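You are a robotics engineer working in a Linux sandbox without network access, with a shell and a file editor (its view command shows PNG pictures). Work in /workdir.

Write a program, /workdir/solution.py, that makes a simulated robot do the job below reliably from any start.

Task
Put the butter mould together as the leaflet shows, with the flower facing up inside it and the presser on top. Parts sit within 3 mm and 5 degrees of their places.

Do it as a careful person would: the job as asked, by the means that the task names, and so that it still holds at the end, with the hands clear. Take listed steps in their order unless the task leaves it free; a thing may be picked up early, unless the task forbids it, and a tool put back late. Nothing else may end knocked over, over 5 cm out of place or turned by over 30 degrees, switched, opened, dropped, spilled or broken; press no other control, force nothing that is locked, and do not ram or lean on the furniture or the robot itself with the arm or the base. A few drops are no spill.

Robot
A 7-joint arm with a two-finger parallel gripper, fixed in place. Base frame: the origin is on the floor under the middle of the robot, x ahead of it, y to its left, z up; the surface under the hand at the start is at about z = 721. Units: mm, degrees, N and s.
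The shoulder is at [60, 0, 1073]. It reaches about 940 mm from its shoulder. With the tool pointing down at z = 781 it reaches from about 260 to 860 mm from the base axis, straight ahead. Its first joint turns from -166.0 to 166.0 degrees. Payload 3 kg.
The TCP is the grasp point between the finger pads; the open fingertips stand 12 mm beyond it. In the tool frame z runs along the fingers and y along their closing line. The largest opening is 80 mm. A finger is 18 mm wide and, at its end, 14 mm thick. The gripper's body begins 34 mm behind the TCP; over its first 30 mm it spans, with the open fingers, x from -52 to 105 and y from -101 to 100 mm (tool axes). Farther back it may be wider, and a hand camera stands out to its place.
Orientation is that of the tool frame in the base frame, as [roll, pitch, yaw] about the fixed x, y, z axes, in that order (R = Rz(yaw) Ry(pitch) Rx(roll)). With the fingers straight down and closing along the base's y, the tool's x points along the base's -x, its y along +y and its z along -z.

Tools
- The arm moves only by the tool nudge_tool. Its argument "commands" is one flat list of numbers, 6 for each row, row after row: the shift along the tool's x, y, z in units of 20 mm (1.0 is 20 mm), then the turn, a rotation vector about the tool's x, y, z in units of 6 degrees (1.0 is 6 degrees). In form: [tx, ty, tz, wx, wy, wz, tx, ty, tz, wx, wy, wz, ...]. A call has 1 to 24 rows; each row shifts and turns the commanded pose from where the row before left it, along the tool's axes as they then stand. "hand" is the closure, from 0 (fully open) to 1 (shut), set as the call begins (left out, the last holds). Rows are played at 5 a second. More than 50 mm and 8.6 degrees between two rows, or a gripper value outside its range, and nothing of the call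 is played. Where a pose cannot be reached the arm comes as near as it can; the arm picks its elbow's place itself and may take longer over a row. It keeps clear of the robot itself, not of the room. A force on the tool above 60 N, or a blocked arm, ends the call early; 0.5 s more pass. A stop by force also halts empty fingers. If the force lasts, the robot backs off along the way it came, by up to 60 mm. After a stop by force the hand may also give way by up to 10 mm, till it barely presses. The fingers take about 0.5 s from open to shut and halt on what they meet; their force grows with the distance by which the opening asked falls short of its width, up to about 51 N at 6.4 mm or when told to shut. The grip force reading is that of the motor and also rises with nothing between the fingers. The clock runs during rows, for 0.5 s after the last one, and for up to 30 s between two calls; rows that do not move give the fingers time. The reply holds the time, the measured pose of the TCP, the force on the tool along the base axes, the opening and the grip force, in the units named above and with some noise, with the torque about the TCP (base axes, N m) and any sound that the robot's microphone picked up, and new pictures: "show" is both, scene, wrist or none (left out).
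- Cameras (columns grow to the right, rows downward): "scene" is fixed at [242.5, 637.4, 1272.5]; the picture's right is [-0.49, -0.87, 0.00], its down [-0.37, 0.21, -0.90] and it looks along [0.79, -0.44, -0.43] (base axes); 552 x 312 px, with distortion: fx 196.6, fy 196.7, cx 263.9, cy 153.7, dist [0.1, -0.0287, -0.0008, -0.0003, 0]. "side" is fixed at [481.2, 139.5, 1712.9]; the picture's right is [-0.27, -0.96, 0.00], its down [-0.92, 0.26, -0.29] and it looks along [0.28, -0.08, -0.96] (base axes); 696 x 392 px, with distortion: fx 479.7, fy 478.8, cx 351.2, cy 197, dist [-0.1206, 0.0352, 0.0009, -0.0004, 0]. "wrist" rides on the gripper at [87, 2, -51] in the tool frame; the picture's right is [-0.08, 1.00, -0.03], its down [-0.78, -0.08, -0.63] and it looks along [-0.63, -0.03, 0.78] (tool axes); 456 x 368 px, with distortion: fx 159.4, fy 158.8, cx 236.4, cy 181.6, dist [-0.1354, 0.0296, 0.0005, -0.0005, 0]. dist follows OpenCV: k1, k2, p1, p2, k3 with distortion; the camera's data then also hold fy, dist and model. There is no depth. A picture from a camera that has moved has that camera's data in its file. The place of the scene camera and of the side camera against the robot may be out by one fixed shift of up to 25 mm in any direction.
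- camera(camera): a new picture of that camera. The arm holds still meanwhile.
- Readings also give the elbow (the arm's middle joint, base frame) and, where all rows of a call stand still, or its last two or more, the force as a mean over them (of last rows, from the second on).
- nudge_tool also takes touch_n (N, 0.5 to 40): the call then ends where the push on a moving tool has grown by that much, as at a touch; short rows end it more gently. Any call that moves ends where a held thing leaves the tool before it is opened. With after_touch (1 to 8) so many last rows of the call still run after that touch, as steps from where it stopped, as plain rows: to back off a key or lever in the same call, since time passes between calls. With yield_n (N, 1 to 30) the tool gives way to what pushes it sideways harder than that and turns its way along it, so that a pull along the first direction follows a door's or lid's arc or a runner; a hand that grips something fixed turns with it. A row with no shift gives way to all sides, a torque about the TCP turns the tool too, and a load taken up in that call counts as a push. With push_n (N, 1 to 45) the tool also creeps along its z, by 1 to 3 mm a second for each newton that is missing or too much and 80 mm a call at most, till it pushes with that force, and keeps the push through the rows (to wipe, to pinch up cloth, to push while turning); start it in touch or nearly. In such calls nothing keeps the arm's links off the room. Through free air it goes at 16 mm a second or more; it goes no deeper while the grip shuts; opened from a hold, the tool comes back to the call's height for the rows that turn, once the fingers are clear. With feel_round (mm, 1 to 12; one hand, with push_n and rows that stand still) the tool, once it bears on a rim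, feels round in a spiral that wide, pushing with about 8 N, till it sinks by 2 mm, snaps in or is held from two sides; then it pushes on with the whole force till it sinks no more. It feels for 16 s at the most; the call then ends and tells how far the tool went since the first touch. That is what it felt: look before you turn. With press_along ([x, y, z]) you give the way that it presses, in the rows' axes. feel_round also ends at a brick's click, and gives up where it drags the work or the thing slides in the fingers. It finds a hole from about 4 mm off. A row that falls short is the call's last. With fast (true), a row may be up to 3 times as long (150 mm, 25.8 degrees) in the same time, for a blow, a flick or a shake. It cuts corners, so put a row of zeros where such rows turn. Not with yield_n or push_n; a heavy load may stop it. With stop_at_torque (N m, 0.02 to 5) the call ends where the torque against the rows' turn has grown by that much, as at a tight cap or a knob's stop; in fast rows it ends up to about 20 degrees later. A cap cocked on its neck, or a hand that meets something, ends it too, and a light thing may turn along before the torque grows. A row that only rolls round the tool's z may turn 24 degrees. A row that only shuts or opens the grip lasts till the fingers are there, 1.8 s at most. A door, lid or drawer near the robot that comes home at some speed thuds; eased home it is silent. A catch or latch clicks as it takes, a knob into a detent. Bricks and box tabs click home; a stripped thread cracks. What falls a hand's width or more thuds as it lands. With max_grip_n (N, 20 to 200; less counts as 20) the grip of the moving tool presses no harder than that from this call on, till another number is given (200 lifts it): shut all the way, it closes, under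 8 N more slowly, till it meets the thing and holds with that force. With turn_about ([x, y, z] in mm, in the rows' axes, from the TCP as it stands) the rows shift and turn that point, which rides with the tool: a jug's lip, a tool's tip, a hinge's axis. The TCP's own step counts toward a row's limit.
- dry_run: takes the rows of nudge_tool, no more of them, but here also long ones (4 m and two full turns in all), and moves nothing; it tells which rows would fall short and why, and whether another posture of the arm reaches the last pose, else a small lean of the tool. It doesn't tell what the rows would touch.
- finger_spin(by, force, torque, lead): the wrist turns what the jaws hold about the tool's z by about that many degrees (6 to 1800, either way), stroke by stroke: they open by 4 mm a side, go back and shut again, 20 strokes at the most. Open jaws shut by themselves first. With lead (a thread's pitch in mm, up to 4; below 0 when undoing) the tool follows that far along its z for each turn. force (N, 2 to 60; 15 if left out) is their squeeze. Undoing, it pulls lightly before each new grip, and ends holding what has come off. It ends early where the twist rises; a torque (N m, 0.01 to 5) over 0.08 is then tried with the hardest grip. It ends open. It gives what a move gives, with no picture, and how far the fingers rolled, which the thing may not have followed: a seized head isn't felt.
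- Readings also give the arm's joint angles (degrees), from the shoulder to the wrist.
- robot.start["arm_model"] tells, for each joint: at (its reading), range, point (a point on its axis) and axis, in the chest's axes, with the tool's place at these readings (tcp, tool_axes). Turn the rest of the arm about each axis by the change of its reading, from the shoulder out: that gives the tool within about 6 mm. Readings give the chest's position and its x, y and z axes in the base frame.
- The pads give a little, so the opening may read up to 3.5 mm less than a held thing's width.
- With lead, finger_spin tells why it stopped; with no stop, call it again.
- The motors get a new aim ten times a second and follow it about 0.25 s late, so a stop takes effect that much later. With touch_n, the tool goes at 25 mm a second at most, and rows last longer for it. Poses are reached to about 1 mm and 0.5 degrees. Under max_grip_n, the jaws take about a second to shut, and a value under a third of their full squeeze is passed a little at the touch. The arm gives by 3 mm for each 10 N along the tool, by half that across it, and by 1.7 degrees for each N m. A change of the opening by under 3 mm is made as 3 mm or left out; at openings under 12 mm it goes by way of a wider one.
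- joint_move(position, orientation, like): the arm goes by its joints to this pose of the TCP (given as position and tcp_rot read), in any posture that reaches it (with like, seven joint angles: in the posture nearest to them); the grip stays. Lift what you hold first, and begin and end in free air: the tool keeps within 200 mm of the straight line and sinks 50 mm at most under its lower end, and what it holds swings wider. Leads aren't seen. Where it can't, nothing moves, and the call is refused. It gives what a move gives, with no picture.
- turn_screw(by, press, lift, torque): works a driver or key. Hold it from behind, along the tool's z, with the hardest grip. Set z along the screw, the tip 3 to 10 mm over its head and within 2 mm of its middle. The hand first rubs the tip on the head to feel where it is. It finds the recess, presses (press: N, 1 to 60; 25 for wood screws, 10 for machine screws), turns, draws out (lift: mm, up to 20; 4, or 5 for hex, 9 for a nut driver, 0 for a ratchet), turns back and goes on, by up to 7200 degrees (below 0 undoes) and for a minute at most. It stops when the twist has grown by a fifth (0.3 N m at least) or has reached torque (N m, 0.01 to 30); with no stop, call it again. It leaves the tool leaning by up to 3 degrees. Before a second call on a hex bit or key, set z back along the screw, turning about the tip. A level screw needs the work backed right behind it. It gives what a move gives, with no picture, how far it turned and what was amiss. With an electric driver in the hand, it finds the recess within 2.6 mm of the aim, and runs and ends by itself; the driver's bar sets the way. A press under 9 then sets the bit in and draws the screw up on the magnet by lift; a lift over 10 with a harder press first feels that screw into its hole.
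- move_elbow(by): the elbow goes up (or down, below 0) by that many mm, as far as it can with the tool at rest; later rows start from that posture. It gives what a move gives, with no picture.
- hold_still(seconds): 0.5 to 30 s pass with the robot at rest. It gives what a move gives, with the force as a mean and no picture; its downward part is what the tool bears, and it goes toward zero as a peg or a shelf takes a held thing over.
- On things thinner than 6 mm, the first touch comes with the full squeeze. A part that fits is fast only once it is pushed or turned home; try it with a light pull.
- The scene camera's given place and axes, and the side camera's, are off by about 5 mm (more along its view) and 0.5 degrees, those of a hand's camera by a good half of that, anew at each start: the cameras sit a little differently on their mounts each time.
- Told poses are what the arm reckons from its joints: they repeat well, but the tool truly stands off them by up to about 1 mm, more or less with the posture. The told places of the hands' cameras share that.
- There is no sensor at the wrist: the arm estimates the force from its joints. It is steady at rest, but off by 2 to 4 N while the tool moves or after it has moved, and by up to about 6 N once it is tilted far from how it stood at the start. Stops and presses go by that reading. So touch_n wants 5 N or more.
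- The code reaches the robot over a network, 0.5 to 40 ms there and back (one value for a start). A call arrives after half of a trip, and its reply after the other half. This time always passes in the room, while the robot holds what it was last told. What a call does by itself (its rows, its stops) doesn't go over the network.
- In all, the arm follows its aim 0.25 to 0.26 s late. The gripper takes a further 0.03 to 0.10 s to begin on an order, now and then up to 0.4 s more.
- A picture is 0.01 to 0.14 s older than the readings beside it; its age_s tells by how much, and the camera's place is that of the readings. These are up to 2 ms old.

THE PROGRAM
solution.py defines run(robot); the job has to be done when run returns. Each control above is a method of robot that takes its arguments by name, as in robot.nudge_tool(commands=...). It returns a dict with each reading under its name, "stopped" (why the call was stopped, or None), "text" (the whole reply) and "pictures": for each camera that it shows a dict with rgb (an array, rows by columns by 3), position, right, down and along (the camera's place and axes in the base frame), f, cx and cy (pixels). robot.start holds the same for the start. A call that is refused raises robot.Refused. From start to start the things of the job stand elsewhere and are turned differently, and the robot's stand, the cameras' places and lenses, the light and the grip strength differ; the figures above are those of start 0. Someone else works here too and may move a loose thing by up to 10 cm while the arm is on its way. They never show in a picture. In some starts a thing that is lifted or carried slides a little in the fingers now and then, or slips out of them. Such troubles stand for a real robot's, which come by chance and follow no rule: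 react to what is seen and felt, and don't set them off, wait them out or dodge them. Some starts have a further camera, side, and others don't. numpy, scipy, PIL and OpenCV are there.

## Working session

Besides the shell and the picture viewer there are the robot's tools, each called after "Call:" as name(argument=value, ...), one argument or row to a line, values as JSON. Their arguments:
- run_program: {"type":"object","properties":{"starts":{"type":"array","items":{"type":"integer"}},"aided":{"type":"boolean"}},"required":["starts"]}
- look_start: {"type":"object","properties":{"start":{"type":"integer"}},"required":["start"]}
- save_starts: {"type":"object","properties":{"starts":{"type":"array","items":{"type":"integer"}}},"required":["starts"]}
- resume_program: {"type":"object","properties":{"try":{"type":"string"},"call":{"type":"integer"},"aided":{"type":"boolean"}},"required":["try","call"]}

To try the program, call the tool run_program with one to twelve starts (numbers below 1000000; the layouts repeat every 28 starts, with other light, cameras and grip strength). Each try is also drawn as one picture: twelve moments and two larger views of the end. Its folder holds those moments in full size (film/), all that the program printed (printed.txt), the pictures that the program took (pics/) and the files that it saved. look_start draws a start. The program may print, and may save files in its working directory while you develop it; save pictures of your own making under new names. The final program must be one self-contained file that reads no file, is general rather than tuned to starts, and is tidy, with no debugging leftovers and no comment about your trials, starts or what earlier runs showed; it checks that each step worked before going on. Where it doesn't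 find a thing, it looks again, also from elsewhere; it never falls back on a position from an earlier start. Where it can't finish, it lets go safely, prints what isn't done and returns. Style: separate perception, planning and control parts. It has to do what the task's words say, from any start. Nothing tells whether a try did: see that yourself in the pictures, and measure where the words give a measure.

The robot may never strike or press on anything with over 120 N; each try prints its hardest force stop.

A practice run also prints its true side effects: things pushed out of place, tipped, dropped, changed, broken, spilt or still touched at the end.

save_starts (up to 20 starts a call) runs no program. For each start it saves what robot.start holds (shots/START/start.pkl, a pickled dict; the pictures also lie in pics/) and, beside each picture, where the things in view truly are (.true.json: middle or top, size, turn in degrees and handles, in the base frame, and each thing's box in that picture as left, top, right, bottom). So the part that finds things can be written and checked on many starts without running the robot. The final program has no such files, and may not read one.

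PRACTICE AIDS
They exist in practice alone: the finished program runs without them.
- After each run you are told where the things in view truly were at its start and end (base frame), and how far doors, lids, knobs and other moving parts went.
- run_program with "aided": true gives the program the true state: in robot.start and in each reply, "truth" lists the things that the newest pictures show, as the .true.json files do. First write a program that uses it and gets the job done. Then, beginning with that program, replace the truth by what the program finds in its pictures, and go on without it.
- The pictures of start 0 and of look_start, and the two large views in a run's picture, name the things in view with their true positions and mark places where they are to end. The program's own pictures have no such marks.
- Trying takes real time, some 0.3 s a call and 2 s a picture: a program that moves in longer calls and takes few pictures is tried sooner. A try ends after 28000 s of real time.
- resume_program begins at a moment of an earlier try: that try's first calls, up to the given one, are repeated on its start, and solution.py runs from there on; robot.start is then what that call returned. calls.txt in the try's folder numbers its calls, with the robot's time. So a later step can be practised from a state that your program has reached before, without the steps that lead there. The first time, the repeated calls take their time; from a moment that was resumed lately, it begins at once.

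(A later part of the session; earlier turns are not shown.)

```bash
cd /workdir && cat src/00_head.py src/10_kit.py src/35_scene.py
```

```text
"""Puts the butter mould together in the leaflet's order: flower plate, sides, ends, yokes, presser.

Perception fits models of the parts to the wrist camera's pictures, planning chooses grips, views
and paths that are in reach and clear of things, and control moves the arm and checks each step.
Lengths are in mm and angles in degrees; poses are 4 x 4 matrices in the base frame.
"""
from collections import namedtuple
from contextlib import suppress
from functools import cached_property

import cv2
import numpy as np
from scipy.spatial import ConvexHull
from scipy.spatial.transform import Rotation

# ======================================================================================
# Geometry
# ======================================================================================

X, Y, Z = np.eye(3)
WOOD, BROWN, GREEN, PAPER = range(4)


def twist(six):
    """The pose of a shift and a rotation vector, or one for each row of them."""
    six = np.asarray(six, float)
    poses = np.zeros(six.shape[:-1] + (4, 4))
    poses[..., :3, :3] = Rotation.from_rotvec(six[..., 3:], degrees=True).as_matrix()
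    poses[..., :3, 3], poses[..., 3, 3] = six[..., :3], 1
    return poses


def shift(x=0.0, y=0.0, z=0.0):
    return twist(np.stack(np.broadcast_arrays(x, y, z, 0, 0, 0), -1))


def turn(vectors):
    return twist(np.concatenate([np.zeros_like(vectors), vectors], -1))


def turn_of(pose):
    return Rotation.from_matrix(pose[..., :3, :3]).as_rotvec(degrees=True)


inverse = np.linalg.inv


def apply(poses, points):
    """The points moved by a pose, or by each of many."""
    moved = np.asarray(points) @ np.swapaxes(poses[..., :3, :3], -1, -2)
    return moved + (poses[:3, 3] if poses.ndim == 2 else poses[:, None, :3, 3])


def combined(first, second):
    """Each of the first poses times each of the second."""
    return (np.reshape(first, (-1, 1, 4, 4)) @ np.reshape(second, (-1, 4, 4))).reshape(-1, 4, 4)


def raised(poses, by):
    return shift(z=by) @ poses


def dot(a, b):
    return np.einsum("...i,...i", a, b)


def across(vectors, axes):
    """The direction of the vectors' share that is square to the axes."""
    return unit(vectors - axes * dot(vectors, axes)[..., None])


def ramp(values, zero, one):
    return np.clip((values - zero) / (one - zero), 0, 1)


def unit(vectors):
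    return vectors / (np.sqrt(dot(vectors, vectors))[..., None] + 1e-12)


def bearing(vector):
    return np.degrees(np.arctan2(vector[1], vector[0]))


def direction(angle):
    return np.array([np.cos(np.radians(angle)), np.sin(np.radians(angle)), 0.0])


def wrap(angle):
    return (angle + 180) % 360 - 180


def angle_between(a, b):
    return np.degrees(np.arccos(np.clip(dot(a, b), -1, 1)))


def swing(a, b):
    """The rotation vector of the least turn that takes direction a to direction b."""
    return unit(np.cross(a, b + 1e-5 * Y)) * angle_between(a, b)[..., None]


def levelling(pose):
    """The least turn within a pose that stands its z upright."""
    return turn(swing(Z, pose[2, :3]))


def apart(a, b):
    """The distance and the angle between two poses."""
    return np.linalg.norm(a[:3, 3] - b[:3, 3]), np.linalg.norm(turn_of(inverse(a) @ b))


def grid(*axes):
    return np.stack(np.meshgrid(*axes, indexing="ij"), -1).reshape(-1, len(axes)).astype(float)


def steps(reach, step):
    count = int(round(reach / step))
    return np.arange(-count, count + 1) * step


def thinned(rows, count):
    return rows[np.linspace(0, len(rows) - 1, min(count, len(rows))).astype(int)]


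def in_batches(function, rows, size=1000):
    return np.concatenate([function(some) for some in np.split(rows, np.arange(size, len(rows), size))])


class Solid:
    """A convex piece of a shape."""

    def __init__(self, corners, colour=WOOD):
        self.corners, self.colour = np.asarray(corners, float), colour
        self.hull = ConvexHull(self.corners)
        self.planes = np.unique(self.hull.equations.round(5) + 0.0, axis=0)

    def distance(self, points):
        """About how far the points lie outside; negative inside."""
        return (self.planes[:, :3] @ points.T + self.planes[:, 3:]).max(0)

    def edges(self):
        """Each edge's two ends, and the normals of its two faces."""
        normals = self.hull.equations[:, :3]
        for i, neighbours in enumerate(self.hull.neighbors):
            for k, j in enumerate(neighbours):
                if i < j and normals[i] @ normals[j] < 0.9999:
                    yield *self.corners[np.delete(self.hull.simplices[i], k)], normals[i], normals[j]

    def entry(self, eye, points):
        """At what share of the way from the eye to each point this piece begins; 1 where it isn't in the way."""
        at_eye = (self.planes[:, :3] @ eye + self.planes[:, 3])[:, None]
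        at_point = self.planes[:, :3] @ points.T + self.planes[:, 3:]
        crossing = at_eye / (at_eye - at_point + 1e-12)
        enters = np.where(at_eye >= at_point, crossing, 0).max(0, initial=0)
        leaves = np.where(at_eye < at_point, crossing, 1).min(0, initial=1)
        return np.where(enters < leaves, enters, 1.0)


class Shape:
    """A union of convex pieces, with points spread along its true edges and over its faces."""

    EDGE_STEP = 2.5

    def __init__(self, solids, face_step=6.0):
        self.solids = solids
        corners = np.vstack([s.corners for s in solids])
        self.low, self.high = corners.min(0), corners.max(0)
        self.corners = corners[ConvexHull(corners).vertices]
        edges = [np.vstack([self._along(*edge) for edge in s.edges()]) for s in solids]
        self.points, self.tangents, self.normals_a, self.normals_b = np.split(np.vstack(edges), 4, axis=1)
        self.colours = np.repeat([s.colour for s in solids], [len(e) for e in edges])
        faces = [self._over(s, face_step) for s in solids]
        self.skin, self.skin_normals = np.split(np.vstack(faces), 2, axis=1)
        self.skin_colours = np.repeat([s.colour for s in solids], [len(f) for f in faces])
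        under_skin = self.skin - 2.5 * self.skin_normals
        self.flesh = under_skin[self.distance(under_skin) < -2]

    def distance(self, points):
        return np.min([s.distance(points) for s in self.solids], axis=0)

    def _along(self, start, end, a, b):
        count = max(1, int(round(np.linalg.norm(end - start) / self.EDGE_STEP)))
        points = start + np.outer((np.arange(count) + 0.5) / count, end - start)
        free = np.ones(count, bool)
        for own, other in ((a, b), (b, a)):
            free &= self.distance(points + 0.3 * across(other, own) - 0.01 * own) > 0
        return np.hstack([points, np.tile(np.r_[unit(end - start), a, b], (count, 1))])[free]

    def _over(self, solid, step):
        rows = []
        for plane in solid.planes:
            normal = plane[:3]
            corners = solid.corners[np.abs(solid.corners @ normal + plane[3]) < 0.02]
            first = across(np.eye(3)[np.argmin(np.abs(normal))], normal)
            axes = np.array([first, np.cross(normal, first)])
            flat = corners @ axes.T
            counts = np.maximum(1, np.round(np.ptp(flat, axis=0) / step))
            share = grid(*[(np.arange(n) + 0.5) / n for n in counts])
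            points = (flat.min(0) + share * np.ptp(flat, axis=0)) @ axes - normal * plane[3]
            points = points[(solid.distance(points) < 0.05) & (self.distance(points + 0.2 * normal) > 0.1)]
            rows.append(np.hstack([points, np.tile(normal, (len(points), 1))]))
        return np.vstack(rows)


def box(xs, ys, zs, colour=WOOD):
    return Solid(grid(xs, ys, zs), colour)


def slab(outline, half):
    """A convex outline in x and z, with a thickness along y."""
    return [(x, y, z) for x, z in outline for y in (-half, half)]


def lathe(profile, sides=20):
    """A convex profile of radius and height, turned about z."""
    return [r * direction(a) + z * Z for r, z in profile for a in np.arange(sides) * 360 / sides]

# ======================================================================================
# The kit and the hand. A part's frame lies in its middle, x along it and z up. All of the
# kit shares one size factor, which is measured.
# ======================================================================================

def slotted_shape(length, width, height, slot_length, slot_y, slot_width, depth, colour):
    """A block with two slots along it."""
    x, y, top = length / 2, width / 2, height / 2
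    inner, outer, end, upper = slot_y - slot_width / 2, slot_y + slot_width / 2, slot_length / 2, (top - depth, top)
    solids = [box((-x, x), (-y, y), (-top, top - depth), colour), box((-end, end), (-inner, inner), upper, colour)]
    for s in (-1, 1):
        solids += [box((-end, end), (s * outer, s * y), upper, colour), box((s * end, s * x), (-y, y), upper, colour)]
    return Shape(solids, 8.0)


def side_shape():
    """A board with a notch near each end, and two upright grooves in its +y face."""
    solids = [box((-49.5, 49.5), (-6, 6), (-33, 33))]
    for s in (-1, 1):
        solids += [box((s * 49.5, s * 60.6), (-6, 1.5), (-33, 33)), box((s * 60.6, s * 67.3), (-6, 6), (-33, 33)),
                   box((s * 67.3, s * 82.6), (-6, 6), (-33, 21)), box((s * 82.6, s * 90), (-6, 6), (-33, 33))]
    return Shape(solids)


def end_shape():
    outline = [(a * x, b * z) for a in (-1, 1) for b in (-1, 1) for x, z in ((29, 26.2), (27.2, 28))]
    return Shape([Solid(slab(outline, 5))])


def yoke_shape():
    bar = [(s * x, z) for s in (-1, 1) for x, z in ((51, -4), (51, 16), (46, 21))]
    leg = [(37.6, -4), (51, -4), (51, -18.5), (48.5, -21), (39.3, -21), (37.6, -15)]
    return Shape([Solid(slab(o, 6.8), BROWN) for o in (bar, leg, [(-x, z) for x, z in leg])], 5.0)


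def presser_shape():
    return Shape([box((-48.8, 48.8), (-23.6, 23.6), (-41, -28)),
                  Solid(lathe([(9, -28), (9, 8)]), BROWN),
                  Solid(lathe([(9, 8), (13.8, 12), (13.8, 34), (8, 41)]), BROWN)])


SHAPES = {
    "board": slotted_shape(228.6, 138.9, 22, 182.5, 31, 14.5, 10, WOOD),
    "long stand": slotted_shape(200, 100, 18, 181.6, 30, 13, 12, GREEN),
    "short stand": slotted_shape(80, 100, 18, 59.6, 30, 11.1, 12, GREEN),
    "leaflet": Shape([Solid(apply(turn(-36 * X), grid((-200, 200), (-1, 1), (-156, 156))), PAPER)], 20.0),
    "plate": Shape([box((-48.8, 48.8), (-23.7, 23.7), (-8, 7.2))]),
    "side": side_shape(),
    "end": end_shape(),
    "yoke": yoke_shape(),
    "presser": presser_shape(),
}

ORDER = ("plate", "side", "side", "end", "end", "yoke", "yoke", "presser")
NOMINAL_TABLE, NOMINAL_SIZE = 721.0, 0.96
SEAT_TOLERANCE = (3.0, 5.0)
HALF_TURN = turn(180 * Z)
STANDS = {"side": "long stand", "end": "short stand"}
STAND_SLOT_Y, STAND_SLOT_FLOOR, STAND_SLOT_DEPTH = 30.0, -3.0, 12.0

# The directions of a part that point up in the ways that it can lie, the upright way first.
UPS = {"plate": [Z, Y, X], "side": [Z, Y, X], "end": [Z, Y], "yoke": [Z, Y, -Z, X],
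       "presser": [Z, unit(Y - 0.16 * Z), unit(X - 0.56 * Z)]}

# A part's place in the board's frame; its twin's place is half a turn round the board.
SEATS = {
    "plate": shift(z=19),
    "side": shift(0, -31, 34),
    "end": shift(55, 0, 39) @ turn(90 * Z),
    "yoke": shift(75, 0, 60) @ turn(90 * Z),
    "presser": shift(z=68),
}
# How far above its place a part begins to go in.
ENTRIES = {"plate": 0.0, "side": 10.0, "end": 56.0, "yoke": 17.0, "presser": 40.0}

# Where the fingers can take a part: the closing line, the width there, and the points between the pads.
HOLDS = {
    "plate": [(Y, 48, grid(steps(39, 13), [0], [0])), (Z, 16, grid([-36, 0, 36], [-12, 0, 12], [0]))],
    "side": [(Y, 12, grid(steps(38, 19), [0], [-19, 19])), (Y, 12, grid([-76, 76], [0], [-20, 10])),
             (Z, 66, grid([-55, -30, 0, 30, 55], [0], [0]))],
    "end": [(Y, 10, grid([-16, 0, 16], [0], [-15, 0, 15])), (X, 58, grid([0], [0], [-17, 0, 17])),
            (Z, 56, grid([-17, 0, 17], [0], [0]))],
    "yoke": [(Y, 14, grid(steps(42, 14), [0], [9])), (Y, 14, grid([-44, 44], [0], [-9])),
             (Z, 25, grid([-25, 0, 25], [0], [8.5])), (Z, 42, grid([-43, 43], [0], [0]))],
    "presser": [(direction(a), 27.6, grid([0], [0], [24])) for a in range(0, 180, 15)],
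}

FINGERTIP, WIDEST_GAP = 12.0, 80.0
PALM = box((-36, 36), (-104, 104), (-110, -34))
DOWN = turn(180 * Y)


def finger_solids(gap):
    """The two fingers in the tool frame."""
    tip = [(x, y, z) for x in (-9, 9) for y, z in ((0, FINGERTIP), (14, FINGERTIP), (0, -8), (16, -8))]
    root = [(x, y, z) for x in (-11, 11) for y, z in ((0, -8), (16, -8), (0, -36), (28, -26), (28, -36))]
    return [Solid([(x, s * (y + gap / 2), z) for x, y, z in piece]) for s in (-1, 1) for piece in (tip, root)]


def hand_solids(camera):
    """What follows behind the fingers in the tool frame: the palm, the camera on its bracket, and the wrist."""
    x, y, _ = camera
    return [box((-33, 33), (-102, 102), (-105, -34)), box((-52, x + 20), (y - 25, y + 25), (-105, -34)),
            Solid(lathe([(60, -105), (60, -290)], 12))]


class Body:
    """A thing on the table. Its pose is in the base frame, or in the tool frame while it is held."""

    def __init__(self, kind, pose, size):
        self.kind, self.shape, self.pose, self.size = kind, SHAPES[kind], pose, size
        self.held = False

    def at(self, pose):
        return Body(self.kind, pose, self.size)

    @property
    def middle(self):
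        return self.pose[:3, 3]

    @property
    def half(self):
        return -self.shape.low * self.size

    def corners(self):
        return apply(self.pose, self.shape.corners * self.size)

    def cloud(self):
        """Points all over its surface."""
        return apply(self.pose, np.vstack([self.shape.points[::2], self.shape.skin]) * self.size)

    def distance(self, points):
        return self.shape.distance(apply(inverse(self.pose), points) / self.size) * self.size


def lacking(kinds, bodies):
    """Those of the listed kinds that the bodies don't account for."""
    return [kind for i, kind in enumerate(kinds) if kinds[:i + 1].count(kind) > sum(body.kind == kind for body in bodies)]


# How far a body may be from where it is thought to be: three shifts and three turns.
ON_TABLE = (3, 3, 0.05, 0.005, 0.005, 2)
IN_SLOT = (2, 2, 0.3, 1.5, 0.1, 1.5)
IN_MOULD = (1, 1, 1, 1, 1, 1)
BARELY = (0.3, 0.3, 0.3, 0.3, 0.3, 0.3)
ANYHOW = (3, 3, 3, 3, 3, 3)
# How well pictures bear out a body: enough to keep it, to accept it for want of better, and to search no further.
SEEN, FOUND, WELL_SEEN = 0.45, 0.58, 0.85

Find = namedtuple("Find", "quality body")


def best_first(finds):
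    return sorted(finds, key=lambda find: -find.quality)


class Scene:
    """What is known of the things on the table."""

    KIT = ("board", "leaflet", "long stand", "side", "side", "short stand", "end", "end", "presser", "plate", "yoke", "yoke")

    def __init__(self, lens):
        self.lens, self.table = lens, Table(NOMINAL_TABLE)
        self.bodies, self.seated, self.lost, self.markings = [], [], [], []

    def all(self, kind):
        return [body for body in self.bodies if body.kind == kind]

    def loose(self, kind):
        return [body for body in self.all(kind) if body not in self.seated]

    def missing(self):
        return lacking(self.KIT, self.bodies)

    def to_do(self):
        return lacking(ORDER, self.seated)

    @property
    def board(self):
        return next(iter(self.all("board")), None)

    @property
    def size(self):
        return self.board.size if self.board else NOMINAL_SIZE

    def relief(self, *left_out):
        return Relief(self.table, [body for body in self.bodies if body not in left_out and not body.held])

    def slots(self, kind):
        """The places of this kind of part in its stand's frame, each both ways round."""
        slot = shift(0, STAND_SLOT_Y * self.size, (STAND_SLOT_FLOOR + SHAPES[kind].high[2]) * self.size)
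        return combined([slot, HALF_TURN @ slot], [np.eye(4), HALF_TURN])

    def seats(self, kind):
        """The places of this kind of part in the board's frame, each in every way that the part fits it."""
        seat = SEATS[kind].copy()
        seat[:3, 3] *= self.size
        twins = [seat, HALF_TURN @ seat][:ORDER.count(kind)]
        return combined(twins, [np.eye(4)] if kind == "side" else [np.eye(4), HALF_TURN])

    def nearest_seat(self, part):
        return min(self.board.pose @ self.seats(part.kind), key=lambda seat: sum(apart(seat, part.pose)))

    def in_stand(self, part):
        return any(max(apart(slot, part.pose)) < 8 for stand in self.all(STANDS.get(part.kind))
                   for slot in stand.pose @ self.slots(part.kind))

    def group(self, body):
        """A body, and the parts that go with it if it is moved."""
        if body.kind == "board":
            return [body] + self.seated
        return [body] + [part for part in self.bodies if STANDS.get(part.kind) == body.kind and self.in_stand(part)]

    def freedom(self, body):
        if self.in_stand(body):
            return IN_SLOT
        feet = np.sort(body.corners()[:, 2])[:3] - self.table.height
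        if any(np.abs(feet - level).max() < 1 for level in (0, 2 * SHAPES["board"].high[2] * self.size)):
            return ON_TABLE
        return IN_MOULD if body.kind in ORDER and self.misfit(body) < 1 else ANYHOW

    def upright(self):
        return [body for body in self.bodies if body.kind != "leaflet" and not body.held and body.pose[2, 2] > 0.99]

    def in_way_of(self, part):
        """The parts round a part that may be set aside for it, those that go in last first."""
        later = ORDER[ORDER.index(part.kind):]
        near = [body for body in self.bodies if body is not part and body.kind in later and body.distance(part.cloud()).min() < 90]
        return sorted(near, key=lambda body: -later.index(body.kind) if body in self.seated else apart(body.pose, part.pose)[0])

    def calibrate(self, views, bodies, reaches):
        calibrate(views, bodies, reaches)
        self.table.height = self.board.corners()[:, 2].min()

    def track(self, views, body):
        freedom = self.freedom(body)
        return track(views, self.group(body), self.bodies, BARELY if freedom == ANYHOW and len(views) == 1 else freedom)

    def misfit(self, part):
        """How many times the tolerance a part is off its nearest seat."""
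        return np.divide(apart(self.nearest_seat(part), part.pose), SEAT_TOLERANCE).max() if self.board else np.inf

    def judge(self, views, part):
        """Notes whether a part sits in its place: as it was measured, or as the views bear that out about as well."""
        likely = part in self.seated or self.misfit(part) < 3
        self.seated = [body for body in self.seated if body is not part]
        if likely:
            others, seat = [body for body in self.bodies if body is not part], self.nearest_seat(part)
            if self.misfit(part) < 0.7 or support(views, part.at(seat), others) > support(views, part, others) - 60:
                part.pose = seat
                self.seated.append(part)

    def lose(self, body):
        self.bodies.remove(body)
        self.seated = [part for part in self.seated if part is not body]
        self.lost.append(body)

    def has_room_for(self, body):
        flesh = apply(body.pose, body.shape.flesh * body.size)
        return all((other.distance(flesh) < 0).mean() < 0.1 for other in self.bodies if not other.held)

    def update(self, views):
        """Checks all that the views show, and searches for what isn't where it was or isn't known yet."""
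        for carrier in self.all("board") + self.all("long stand") + self.all("short stand"):
            if in_sight(views, carrier, self.bodies) and self.track(views, carrier) < FOUND:
                self.follow(views, self.group(carrier))
        for part in [body for body in self.bodies if body.kind in ORDER and not body.held]:
            if in_sight(views, part, self.bodies):
                if self.track(views, part) < (SEEN if part in self.seated else WELL_SEEN):
                    self.lose(part)
                else:
                    self.judge(views, part)
        self.discover(views, self.missing())

    def follow(self, views, group):
        """Searches for the board or a stand, which has been moved with all that is in it."""
        self.bodies, everything = [body for body in self.bodies if body not in group], self.bodies
        finds = self.search(views, group[0].kind)
        self.bodies = everything
        if finds:
            carry(group, min(finds[0].body.pose @ [np.eye(4), HALF_TURN], key=lambda pose: apart(pose, group[0].pose)[1]))
        for body in [] if finds else group:
            self.lose(body)

    def discover(self, views, kinds):
        """Searches for bodies of these kinds. Doubtful parts have to make do with what the clear ones leave."""
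        doubtful = []
        for kind in kinds:
            finds = self.search_leaflet(views) if kind == "leaflet" else self.search(views, kind)
            if finds and (kind not in ORDER or finds[0].quality > WELL_SEEN):
                self.accept(views, finds[0].body)
            else:
                doubtful += finds
        for _, body in best_first(doubtful):
            if body.kind in self.missing() and self.has_room_for(body) and in_sight(views, body, self.bodies + [body]):
                self.accept(views, body)

    def note_markings(self, views):
        """An end's outline hardly tells top from foot, so its wood is learnt while it stands as it was set out."""
        self.markings = self.markings or [marking(views, end, self.bodies) for end in self.all("end") if self.in_stand(end)]

    def facing(self, views, part):
        """Of the poses that give a part about the same outline, the one that its flower, edges or wood bear out."""
        def sign(way):
            if way.kind == "plate":
                return flower_sign(views, way, self.bodies)
            if way.kind == "side":
                return support(views, way, self.bodies) / 100
            return max((marking(views, way, self.bodies) @ known for known in self.markings), default=0)

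        turns = turn(np.outer(np.arange(0, 360, 90 if part.kind == "end" else 180), Y))
        return max(part.pose @ combined(turns, [np.eye(4), HALF_TURN]), key=lambda pose: sign(part.at(pose)) + 0.1 * pose[2, 2])

    def accept(self, views, body):
        if body.kind in ("plate", "side", "end") and self.misfit(body) > 1:
            body.pose = self.facing(views, body)
        self.bodies.append(body)
        self.lost = [old for old in self.lost if old.kind in self.missing()]
        if body.kind in ORDER:
            self.judge(views, body)

    def search(self, views, kind):
        """What may be one more body of this kind, the likeliest first."""
        body = Body(kind, np.eye(4), self.size)
        finder, finds = Finder(views, body, self.bodies), []
        for poses, freedom, favour in self.guesses(finder):
            for body.pose in poses:
                fit(views, [body], self.bodies, freedom)
                quality = finder.quality(body.pose) + favour
                if quality > (FOUND if kind in ORDER else SEEN) and self.has_room_for(body):
                    finds.append(Find(quality, body.at(body.pose)))
            if any(find.quality > WELL_SEEN for find in finds):
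                break
        return best_first(finds)

    def guesses(self, finder):
        """Poses in which a missing body may be, in lots from the likeliest on, each with its freedom and favour."""
        body, relief = finder.body, self.relief()
        lost = [old for old in self.lost if old.kind == body.kind and body.kind in ORDER]
        for old in lost:
            yield [old.pose], self.freedom(old), 0.05
        for stand in self.all(STANDS.get(body.kind)):
            yield stand.pose @ self.slots(body.kind)[::2], IN_SLOT, 0.05
        if lost and self.board:
            yield self.board.pose @ self.seats(body.kind), IN_MOULD, 0
        spots, ups, poses = self.table.spots(), UPS.get(body.kind, [Z]), []
        bare = spots[relief.height(spots, 3) < self.table.height + 1]
        core = min(body.shape.solids, key=lambda solid: solid.distance(np.zeros((1, 3)))[0])
        for up in ups:
            likely = bare[finder.tinge(bare - (body.shape.corners @ up).min() * body.size * Z, core.colour) > 0.45]
            if len(likely):
                count = int(np.clip(len(likely) * 1000 / finder.blur ** 2, 1000, 30000))
                poses += list(finder.best(finder.scatter(relief, likely, [up], count), ON_TABLE, 3))
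        yield poses, ON_TABLE, 0
        for old in lost:
            near = old.middle + finder.random.normal(size=(5000, 3)) * 45
            for ways in (ups, unit(finder.random.normal(size=(2000, 3)))):
                yield finder.best(finder.scatter(relief, near, ways, 100000), ANYHOW, 12), ANYHOW, -0.05

    def search_leaflet(self, views):
        """The leaflet has a size of its own, stands well back and about faces the robot. In doubt it counts as large."""
        spots, finds = self.table.covered(), []
        spots = thinned(spots[np.linalg.norm(spots[:, :2], axis=1) > 500], 900)
        poses = combined(shift(*spots.T) @ turn(np.outer(bearing(spots.T) - 90, Z)), turn(np.outer(steps(24, 8), Z)))
        for size in (1.05, 0.95, 1.0, 1.1, 1.15):
            body = Body("leaflet", np.eye(4), size)
            finder = Finder(views, body, self.bodies, least_rim=60)
            poses = finder.best(raised(poses, self.table.height + body.half[2] - poses[:, 2, 3]), ON_TABLE, 4)
            finds += [Find(rate + size / 4, body.at(pose)) for rate, pose in zip(finder.rate(poses, 3), poses) if rate > 0.3]
        return best_first(finds)
```

```bash
cd /workdir && cat src/40_plan.py src/50_arm.py
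```

```text
# ======================================================================================
# Planning
# ======================================================================================

SHOULDER = np.array([60.0, 0.0, 1073.0])
UPPER_ARM, FOREARM, FOREARM_KINK, WRIST_OFFSET, HAND_LENGTH = 326.6, 392.8, 12.1, 88.0, 207.0
TAKE_PLAYS, RELEASE_PLAYS = (20.0, 9.0), (16.0, 7.0)

# A place for a part: on which body (None for the table), how it lies there, and how deep it goes in.
Place = namedtuple("Place", "anchor pose entry")
# Ways of holding a part: tool poses in its frame with their costs, its width there, and the fingers' opening.
Grips = namedtuple("Grips", "poses costs width opening")
Move = namedtuple("Move", "grip width opening place cost")


def where(place):
    return place.pose if place.anchor is None else place.anchor.pose @ place.pose


def azimuth(point):
    return bearing(point - SHOULDER)


def posture(poses):
    """For tool poses, with the elbow up: the arm's stretch, and the wrist's swivel, bend and roll."""
    axis = poses[..., :3, 2]
    flange = poses[..., :3, 3] - HAND_LENGTH * axis - SHOULDER
    forearm = unit(flange)
    for _ in range(4):
        wrist = flange - WRIST_OFFSET * across(forearm, axis)
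        stretch = np.linalg.norm(wrist, axis=-1)
        cosine = (stretch ** 2 + FOREARM ** 2 - UPPER_ARM ** 2) / (2 * stretch * FOREARM)
        droop = (np.arccos(np.clip(cosine, -1, 1)) + np.radians(FOREARM_KINK))[..., None]
        forearm = np.cos(droop) * unit(wrist) + np.sin(droop) * across(-Z, unit(wrist))
    offset = across(forearm, axis)
    swivel = angle_between(across(axis, forearm), across(-wrist, forearm))
    roll = np.arctan2(-dot(offset, poses[..., :3, 1]), -dot(offset, poses[..., :3, 0]))
    return stretch, swivel, angle_between(axis, forearm), wrap(45 - np.degrees(roll)) - 45


def strain(poses):
    """How near tool poses bring the arm to its limits; infinite beyond them."""
    stretch, swivel, bend, roll = posture(poses)
    nearness = np.array([ramp(stretch, 675, 715), ramp(stretch, 300, 250), ramp(swivel, 80, 115), ramp(bend, 28, 12),
                         ramp(bend, 150, 170), ramp(roll, 90, 112), ramp(roll, -180, -202)])
    return np.where(nearness.max(0) < 1, 4 * (nearness ** 2).sum(0), np.inf)


def lean_of(poses):
    return np.degrees(np.arccos(np.clip(-poses[..., 2, 2], -1, 1)))


def tool_at(position, heading, lean=np.zeros(3)):
    """The tool turned to a heading while it points down, then leant by a rotation vector."""
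    return shift(*position) @ turn(lean) @ turn(heading * Z) @ DOWN


def heading_and_lean(pose):
    """Undoes tool_at. The heading counts whole turns as the arm's last joint needs them."""
    lean = swing(-Z, pose[:3, 2])
    heading = bearing((turn(-lean) @ pose @ DOWN)[:3, 0])
    unwound = azimuth(pose[:3, 3]) - posture(pose)[3]
    return unwound + wrap(heading - unwound), lean


class Hand:
    """The room that the hand needs."""

    def __init__(self, lens):
        self.solids = hand_solids(lens.mount[:3, 3])
        fingers, body = Shape(finger_solids(2.0)), Shape(self.solids, 14.0)
        self.fingers = np.vstack([fingers.corners, fingers.points[::2], fingers.skin[fingers.skin_normals[:, 2] > 0.5]])
        self.body = np.vstack([body.corners, body.points[body.points[:, 2] > -110][::4],
                               body.points[body.points[:, 2] <= -110][::12], body.skin[body.skin_normals[:, 2] > 0.5]])

    def finger_cloud(self, gap):
        return self.fingers + np.outer(np.sign(self.fingers[:, 1]) * (gap / 2 - 1), Y)

    def cloud(self, gap):
        return np.vstack([self.finger_cloud(gap), self.body])

    def crowding(self, relief, poses, gap, wanted=True):
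        """How near things come to the hand in these poses; infinite where they touch, or the pose isn't wanted."""
        cost = np.full(len(poses), np.inf)
        free = np.flatnonzero(np.broadcast_to(wanted, len(poses)))
        free = free[relief.clearance(poses[free], self.finger_cloud(gap), 1) > 1.3]
        free = free[relief.clearance(poses[free], self.body, 3) > 3]
        cost[free] = 3 * ramp(relief.clearance(poses[free], self.body, 14), 8, -8)
        return cost

    def clears(self, part, grips):
        """With which grips the part stays clear of the palm and the camera."""
        def least(some):
            points = apply(inverse(some), np.vstack([thinned(part.shape.corners, 30), thinned(part.shape.points, 80)]) * part.size)
            near = np.minimum(*[solid.distance(points.reshape(-1, 3)) for solid in self.solids[:2]])
            return near.reshape(points.shape[:2]).min(1)
        return in_batches(least, grips) > 3


def route(relief, cloud, start, goal):
    """Tool poses that lead up, over everything and down to the goal. cloud is what moves with the tool."""
    (heading_a, lean_a), (heading_b, lean_b) = heading_and_lean(start), heading_and_lean(goal)
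    a, b = np.r_[start[:3, 3], heading_a, lean_a], np.r_[goal[:3, 3], heading_b, lean_b]
    sweep = np.linalg.norm((b - a)[3:])

    def poses(count):
        return np.array([tool_at(row[:3], row[3], row[4:]) for row in np.linspace(a, b, int(count) + 2)])

    fine = poses((np.linalg.norm((b - a)[:2]) + 2 * sweep) / 15)
    needed = fine[:, 2, 3] - relief.clearance(fine, cloud, 14) + 18
    a[2], b[2] = max(a[2], needed.max()), max(b[2], needed.max())
    return [*poses(sweep / 40), goal]


def viewpoint(lens, relief, cloud, target, distance, heading, pitch):
    """A tool pose that shows the target: as near as may be to this heading from its azimuth, and this pitch."""
    out = azimuth(target)
    swerve, stoop, back = grid(steps(40, 20), np.arange(0, 50, 10), np.arange(-80, 300, 40)).T
    poses = turn(np.outer(stoop, direction(out - 90))) @ turn(np.outer(out + heading + swerve, Z)) @ DOWN @ turn(pitch * Y)
    sight = apply(poses @ lens.mount, [distance * unit(Z - 0.18 * Y)])[:, 0]
    poses[:, :3, 3] = target - sight - np.outer(back, direction(out))
    poses = raised(poses, np.maximum(25 - relief.clearance(poses, cloud, 14), 0))
    return poses[np.argmin(2 * strain(poses) + (swerve / 25) ** 2 + (stoop / 20) ** 2 + (back / 50) ** 2)]


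def effort(poses):
    return strain(poses) + (lean_of(poses) / 22) ** 2


def grips_along(part, axis, width, points):
    """The grips along one closing line that cover enough of the part: tool poses in its frame, and their costs."""
    approach = X if abs(axis[2]) > 0.5 else -Z
    square = np.eye(4)
    square[:3, :3] = np.column_stack([np.cross(axis, approach), axis, approach])
    turns = combined(combined(turn(np.outer(np.arange(0, 360, 5), axis)), square), [np.eye(4), HALF_TURN])
    backs, skin = np.arange(0, 16, 1.5), (width / 2 - 3) * part.size

    def cover(poses):
        pads = apply(poses, grid([-skin, skin], [-6, 0, 6], [-4, 1, 6, 10.5])[:, (1, 0, 2)]) / part.size
        return (part.shape.distance(pads.reshape(-1, 3)) < 0.5).reshape(-1, 2, 12).mean(2).min(1)

    grips = combined(combined(shift(*points.T * part.size), turns[lean_of(part.pose @ turns) < 92]), shift(z=-backs))
    lever, depth = np.linalg.norm(grips[:, :2, 3], axis=1), dot(grips[:, :3, 3], grips[:, :3, 2])
    costs = (lever / 25) ** 2 + 0.02 * depth + 0.05 * np.resize(backs, len(grips))
    firm = cover(grips) >= 0.25
    rolls = np.array([0.0] if part.kind == "presser" else [0.0, -4, 4, -8, 8, -14, 14])
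    grips = combined(grips[firm], shift(z=6) @ turn(np.outer(rolls, X)) @ shift(z=-6))
    covers = cover(grips)
    costs = (costs[firm, None] + (rolls / 2.5) ** 2).ravel() + 4 * (1 - covers) ** 2
    return grips[covers >= 0.25], costs[covers >= 0.25]


def grips_on(hand, part):
    """The ways of holding a part whose closing line is about level as it lies."""
    for axis, width, points in HOLDS[part.kind]:
        if abs(part.pose[2, :3] @ axis) < 0.7:
            poses, costs = grips_along(part, axis, width, points)
            clear = hand.clears(part, poses)
            yield Grips(poses[clear], costs[clear], width * part.size, WIDEST_GAP)


def takes(hand, relief, pose, all_grips):
    """Those of the grips with which a part in this pose can be taken."""
    for grips in all_grips:
        poses = pose @ grips.poses
        costs = grips.costs + effort(poses)
        for play in TAKE_PLAYS:
            opening = min(grips.width + play, WIDEST_GAP)
            total = costs + hand.crowding(relief, poses, opening, np.isfinite(costs))
            good = np.isfinite(total)
            if good.any():
                yield Grips(grips.poses[good], total[good], grips.width, opening)
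            costs = np.where(good, np.inf, costs + 1.5)


def moves(hand, relief, all_grips, places):
    """The best move for each lot of grips and each place, the best of them first."""
    found = []
    for grips in all_grips:
        for place in places:
            poses = where(place) @ grips.poses
            costs = grips.costs + effort(poses)
            order = np.argsort(costs)[:np.isfinite(costs).sum()]
            for some in np.split(order, np.arange(300, len(order), 300)):
                total = costs[some] + hand.crowding(relief, poses[some], grips.width + min(RELEASE_PLAYS))
                if np.isfinite(total).any():
                    found.append(Move(grips.poses[some[total.argmin()]], grips.width, grips.opening, place, total.min()))
                    break
    return sorted(found, key=lambda move: move.cost)


def is_sure(part, move):
    """A part turns unforeseeably in a skew grip, so from there it goes to the table if it can stand on that."""
    skew = part.kind in ("plate", "yoke") and np.abs(move.grip[:3, 1]).max() < np.cos(np.radians(6))
    return move.place.anchor is None or not skew


def places_in(relief, part, anchors, poses, entry):
    """Those of the poses on the anchors that are open from above."""
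    places = [Place(anchor, pose, entry * part.size) for anchor in anchors for pose in poses]
    return [place for place in places if relief.clearance(where(place)[None], part.shape.flesh * part.size)[0] > 0]


def free_spot(scene, relief):
    """The middle of a free stretch of the table within easy reach."""
    spots = scene.table.spots(70)[::3]
    room = sum(relief.height(spots, margin) < scene.table.height + 1 for margin in (70, 100, 135, 180))
    out = np.linalg.norm((spots - SHOULDER)[:, :2], axis=1)
    off = np.linalg.norm(spots - (scene.board.middle if scene.board else spots), axis=1)
    return spots[np.argmin(((out - 500) / 110) ** 2 + off / 200 + np.take((99, 9, 3, 1, 0), room))]


def places_on_table(scene, relief, part, ups):
    """Places on the table, with one of these directions of the part up."""
    turns = combined(turn(np.outer(np.arange(0, 360, 20), Z)), turn(swing(np.array(ups), Z)))
    poses = shift(*free_spot(scene, relief)) @ raised(turns, -apply(turns, part.shape.corners * part.size)[..., 2].min(1))
    return [Place(None, pose, 0.0) for pose in poses]


def rests(scene, relief, part):
    """Places where a part can stand upright, out of the way."""
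    if part.kind in STANDS:
        return places_in(relief, part, scene.all(STANDS[part.kind]), scene.slots(part.kind), STAND_SLOT_DEPTH)
    return places_on_table(scene, relief, part, [Z])


def stages(scene, relief, part, direct):
    """Lots of places for a part, from its seat back to those from which it has to be taken anew, once or twice."""
    seats = places_in(relief, part, [scene.board], scene.seats(part.kind), ENTRIES[part.kind])
    if direct:
        yield seats
    yield rests(scene, relief, part)
    if not direct and not part.held:
        yield seats
    for ups in ([X, -X], [Y, -Y], [-Z]) if part.kind != "presser" else [UPS["presser"][1:]]:
        yield places_on_table(scene, relief, part, ups)


def fingertips_on(hand, relief, point, way):
    """The best tool pose that has the shut fingers' lowest edge on the point and can go this way, or None."""
    leans = turn(apply(turn(azimuth(point) * Z), grid(steps(30, 10), np.arange(10, -50, -5), [0])))
    poses = combined(leans, turn(np.outer(np.arange(0, 360, 15), Z)) @ DOWN)
    tips = apply(poses, grid((-9, 9), (-14, 14), [FINGERTIP]))
    weights = np.exp(-tips[..., 2:])
    poses[:, :3, 3] = point - (tips * weights).sum(1) / weights.sum(1)
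    costs = np.zeros(len(poses))
    for on_way in (shift(*share * way) @ poses for share in np.linspace(0, 1, 7)):
        costs += effort(on_way)
        costs += hand.crowding(relief, on_way, 0, np.isfinite(costs))
    return poses[costs.argmin()] if np.isfinite(costs).any() else None


def drag(hand, scene, part):
    """How to draw a part that can't be taken to where it can: a tool pose that presses on it and the way, or None."""
    relief, all_grips = scene.relief(part), list(grips_on(hand, part))
    plain = [Grips(*(rows[np.argsort(grips.costs + lean_of(part.pose @ grips.poses) / 10)[:150]] for rows in grips[:2]), *grips[2:])
             for grips in takes(hand, Relief(Table(scene.table.height), []), shift(*(X * 550 - part.middle)[:2]) @ part.pose, all_grips)]
    top = np.r_[part.middle[:2], scene.relief().height(part.middle)]
    ways = np.array([length * direction(angle) for length, angle in grid(np.arange(20, 200, 15), np.arange(0, 360, 15))])
    found = []
    for way in ways:
        slide = shift(*np.outer(np.linspace(0, 1, 12)[1:], way).T)
        if relief.clearance(slide, part.cloud(), 0).min() > -2 and relief.clearance(slide[3:], part.cloud(), 8).min() > -2:
            least = min((grips.costs.min() for grips in takes(hand, relief, slide[-1] @ part.pose, plain)), default=np.inf)
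            found.append((least + np.linalg.norm(way) / 40, way))
    for cost, way in sorted(found, key=lambda entry: entry[0])[:12]:
        pose = fingertips_on(hand, relief, top, way) if np.isfinite(cost) else None
        if pose is not None:
            return pose, way
    return None

# ======================================================================================
# Control
# ======================================================================================

class Setback(Exception):
    """A step didn't go as planned, and has to begin with a new look."""


def split(start, poses, step, degrees):
    """The way from start through the poses, in rows of at most this length and turn."""
    way = [start]
    for pose in poses:
        a, (distance, angle) = way[-1], apart(way[-1], pose)
        count = int(np.ceil(max(distance / step, angle / degrees) - 1e-6))
        for share in np.linspace(0, 1, count + 1)[1:]:
            way.append(shift(*share * (pose - a)[:3, 3]) @ a @ turn(share * turn_of(inverse(a) @ pose)))
    return np.array(way)


def commands(way):
    rows = inverse(way[:-1]) @ way[1:]
    return np.hstack([rows[:, :3, 3] / 20, turn_of(rows) / 6]).ravel().tolist()


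class Arm:
    """Moves the tool, and keeps track of the pose that it was told to take."""

    ROWS, STILL_ROWS = 24, 2

    def __init__(self, robot):
        self.robot, self.reply = robot, robot.start
        self.aim, self.doubt = self.pose, np.array([0.05, 0.01])

    @property
    def pose(self):
        return tool_pose(self.reply)

    @property
    def gap(self):
        return self.reply["finger_gap"]

    def reaches(self, poses):
        way = split(self.aim, poses, 1000, 60)[:self.ROWS + 1]
        try:
            return len(way) < 2 or not self.robot.dry_run(commands=commands(way)).get("would fall short")
        except self.robot.Refused:
            return False

    def lift_elbow(self):
        """Brings the elbow back up if it has drifted far to one side."""
        if abs(self.reply["joint angles"][2]) > 65:
            self.reply = self.robot.move_elbow(by=150)

    def follow(self, poses, step=40.0, gap=None, touch=None, show=False):
        """Goes through the poses. Returns False if it was stopped or fell short."""
        way = split(self.aim, poses, step, 8.0)
        still = self.STILL_ROWS if show or len(way) < 2 else 0
        way = np.vstack([way] + [way[-1:]] * still)
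        options = {} if gap is None else {"hand": float(np.clip(1 - gap / WIDEST_GAP, 0, 1))}
        if touch:
            options["touch_n"] = touch
        for first in range(0, len(way) - 1, self.ROWS):
            rows = way[first:first + self.ROWS + 1]
            if show and first + len(rows) == len(way):
                options["show"] = "wrist"
            self.reply = self.robot.nudge_tool(commands=commands(rows), **options)
            if not self._arrived(rows):
                return False
        return True

    def _arrived(self, rows):
        distance, angle = apart(self.pose, rows[-1])
        if self.reply["stopped"] or distance > 6 or angle > 3:
            way = split(rows[0], rows[1:], 0.5, 0.5)
            nearest = way[np.abs(way - self.pose).dot([50, 50, 50, 1]).sum(1).argmin()]
            on_way = "on the row's line" in (self.reply["stopped"] or "")
            self.aim, self.doubt = (nearest, self.doubt + (0.1, 0)) if on_way else (self.pose, np.ones(2))
            return False
        # Rows count from the last told pose, which isn't reported: the readings slowly correct the guess at it.
        self.doubt = self.doubt + np.square(np.multiply(apart(rows[0], rows[-1]), (0.002, 0.0005))) + (0.002, 0.0002)
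        gain = self.doubt / (self.doubt + (0.15, 0.08))
        self.doubt = self.doubt * (1 - gain)
        self.aim = (shift(*gain[0] * (self.pose - rows[-1])[:3, 3]) @ rows[-1]
                    @ turn(gain[1] * turn_of(inverse(rows[-1]) @ self.pose)))
        return True
```

```bash
cd /workdir && cat dev/wrap_log.py dev/lean.py dev/tilt.py build.sh drop.sh; sed -n '/^def support/,/^def [a-z_]*(/p;/^def track/,$p' src/20_view.py | head -90
```

```text
# ---- development wrapper
import pickle, time, traceback, copy
np.set_printoptions(precision=2, suppress=True, linewidth=200)
_LOG=[];_EV=[];_TXT=[];_JOB=[]
def say(*a): _TXT.append(f'[{len(_LOG)-1}] '+' '.join(f'{x:.2f}' if isinstance(x,(float,np.floating)) else str(x) for x in a))
_print=print
def print(*a):
    import sys
    if isinstance(sys.exc_info()[1],(ValueError,cv2.error)): a+=(traceback.format_exc()[-600:],)
    say('PRINT',*a)
    if sum('PRINT' in t for t in _TXT)<7 or 'Looking' not in str(a[0]): _print(f'[{len(_LOG)-1}]',*a)
def six(T): return np.r_[T[:3,3],turn_of(T)]
class _Robot:
    def __init__(s,r): s.r=r;s.start=r.start;s.Refused=r.Refused;_LOG.append(dict(r.start))
    def __getattr__(s,n):
        def f(**k):
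            r=getattr(s.r,n)(**k);d=dict(r);d['call']=(n,k);_LOG.append(d)
            if r.get('stopped'): say('  stop',r['stopped'][:60],r['position'],r['ft_force'],r['finger_gap'])
            for q in r:
                if 'short' in q and r[q] or 'out of reach' in q: say('  ',q,str(r[q])[:200])
            return r
        return f
def _snap(bs): return [(b.kind,b.pose.copy(),b.size,b.held) for b in bs]
def _state(sc): return dict(bodies=_snap(sc.bodies),seated=[sc.bodies.index(b) for b in sc.seated],lost=_snap(sc.lost),height=sc.table.height,top=np.packbits(sc.table.top),clutter=np.packbits(sc.table.clutter))
_V=View.__init__
def _vi(s,reply,lens): _V(s,reply,lens);s.no=len(_LOG)-1
View.__init__=_vi
_track=track
def track(views,group,bodies,freedom):
    a=group[0].pose;pre=_snap(bodies);q=_track(views,group,bodies,freedom)
    _EV.append(dict(what='track',views=[v.no for v in views],group=[bodies.index(b) for b in group if b in bodies],pre=pre,post=_snap(bodies),error=views[0].lens.error,grey=views[0].lens.grey,freedom=freedom,q=q))
    say('  track',group[0].kind,'held' if group[0].held else '',len(views),q,six(inverse(a)@group[0].pose).round(1));return q
def _hook(cls,name,after,before=lambda *a,**k:None):
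    f=getattr(cls,name)
    def g(s,*a,**k):
        b=before(s,*a,**k);t=time.process_time();r=f(s,*a,**k);after(s,r,time.process_time()-t,b,*a);return r
    setattr(cls,name,g)
def _off(sc,p): return six(inverse(sc.nearest_seat(p))@p.pose).round(1)
def _ev(what,sc,views,**k): _EV.append(dict(what=what,views=[v.no for v in views],post=_snap(sc.bodies),state=_state(sc),error=sc.lens.error,grey=sc.lens.grey,call=len(_LOG)-1,**k))
def _mv(s,m,t,b,p,*a):
    _ev('plan',s.scene,[],part=s.scene.bodies.index(p),aim=s.arm.aim)
    if not m: return say('NOMOVE',p.kind,p.middle.round(),p.pose[2,:3],'cpu',t)
    T=s.arm.aim if p.held else p.pose@m.grip;G=where(m.place)@m.grip
    say('MOVE',p.kind,p.middle.round(),'up',p.pose[2,:3].round(1),'grip',m.grip[:3,3].round(),m.grip[:3,1],'lean',round(lean_of(T)),round(lean_of(G)),'open',round(m.opening),np.round(posture(T)),np.round(posture(G)),'to',m.place.anchor and m.place.anchor.kind,where(m.place)[2,:3].round(1),'cpu',t)
_hook(Job,'__init__',lambda s,*a:_JOB.append(s))
_hook(Job,'choose_move',_mv)
_hook(Job,'let_go',lambda s,p,t,b:say('  let go',p.kind,_off(s.scene,p),np.round(s.arm.reply['joint angles'])))
_hook(Job,'pick',lambda s,r,t,b,p,*a:_ev('grip',s.scene,[s.gripped[0]],group=[s.scene.bodies.index(p)]))
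_hook(Job,'survey',lambda s,V,t,b,*a:(_ev('survey',s.scene,V),say('CAL',six(s.scene.lens.error),s.scene.size,s.scene.table.height,s.scene.lens.focal,s.scene.missing(),'cpu',t)))
_hook(Scene,'update',lambda s,r,t,b,V:(_ev('update',s,V,before=b),say('UPDATE todo',len(s.to_do()),'missing',s.missing(),'cpu',t)),lambda s,V:_state(s))
_hook(Scene,'search',lambda s,r,t,b,V,k:say('  search',k,r and r[0][1].middle.round(),r and r[0][1].pose[2,:3].round(2),np.array([q for q,_ in r[:4]])))
_hook(Scene,'accept',lambda s,r,t,_,V,b:say('  accept',b.kind,b.middle.round(),b.pose[2,:3].round(2),b in s.seated))
_run=run
def run(robot):
    try: _run(_Robot(robot))
    except SystemError: pass
    except Exception: print(traceback.format_exc()[-900:])
    finally:
        _print('calls',len(_LOG),'cpu',round(time.process_time()))
        for r in _LOG:
            for p in (r.get('pictures') or {}).values():
                if 'rgb' in p: p['png']=cv2.imencode('.png',p.pop('rgb'))[1]
        pickle.dump(_LOG,open('log.pkl','wb'));pickle.dump(_EV,open('ev.pkl','wb'));open('say.txt','w').write('\n'.join(_TXT)+'\n')
from tools import *
R=[]
for n in expand(sys.argv[1:]):
    A,E=load(n),events(n)
    for e in E:
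        if e['what']!='track' or len(e['views'])>1 or not e['group'] or e['post'][e['group'][0]][0]!='end': continue
        V,B=restore(A,e);bd=[b for b in B if b.kind=='board'][0];i=e['views'][0]
        if np.linalg.norm(B[e['group'][0]].middle-bd.middle)>80: continue
        for s in B:
            if s.kind=='side' and np.linalg.norm(s.middle-bd.middle)<60:
                o=[b for b in B if b is not s];foot=shift(0,-s.half[1],-s.half[2]);L=np.arange(-1,11)
                sup=np.array([support(V,s.at(s.pose@foot@turn(a*X)@inverse(foot)),o) for a in L])
                t=[t['tilt'] for t in A[i]['truth'] if t['name']=='mould side' and np.linalg.norm(t['centre']-s.middle)<15]
                R.append((t[0] if t else -1,L[sup.argmax()]))
                if max(R[-1])>2: print(n,i,t,L[sup.argmax()],sup.round())
print(len(R))
from tools import *
for n in expand(sys.argv[1:]):
    A=load(n);last={}
    for i,r in enumerate(A):
        tr=r.get('truth',[]);b=[t for t in tr if t['name']=='mould board']
        if not b or 'position' not in r: continue
        b=b[0];B=inverse(shift(*b['centre'])@turn(b['yaw']*Z));P=lambda t:apply(B,np.array(t['centre']))
        for t in tr:
            p=P(t)
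            if t['name']=='mould side' and np.abs(p).max()<36:
                k=p[1]>0
                if abs(t['tilt']-last.get(k,0))>2:
                    last[k]=t['tilt'];print(n,i,'side',p.round(1),t['tilt'],'tcp',apply(B,np.array(r['position'])).round(),r['finger_gap'],*[f"{u['name'][6:]} {P(u).round(1)} t{u['tilt']}" for u in tr if u['name'] in('mould end','flower plate') and np.abs(P(u)).max()<100])
#!/bin/bash
cd /workdir; cat src/*.py > solution.py; for w in "$@"; do cat dev/wrap_$w.py >> solution.py; done; python3 -c "import ast;ast.parse(open('solution.py').read())"; wc -l solution.py
#!/bin/bash
cd /workdir; ./build.sh log drop; sed -i "s/DROP_KINDS/'$*'.split()/" solution.py
def support(views, body, bodies):
    """By how much the edges that the views bear out outweigh those that they don't."""
    seen, due = edges_seen(views, body, bodies)
    return 2 * seen - due


def in_sight(views, body, bodies, share=0.12):
```

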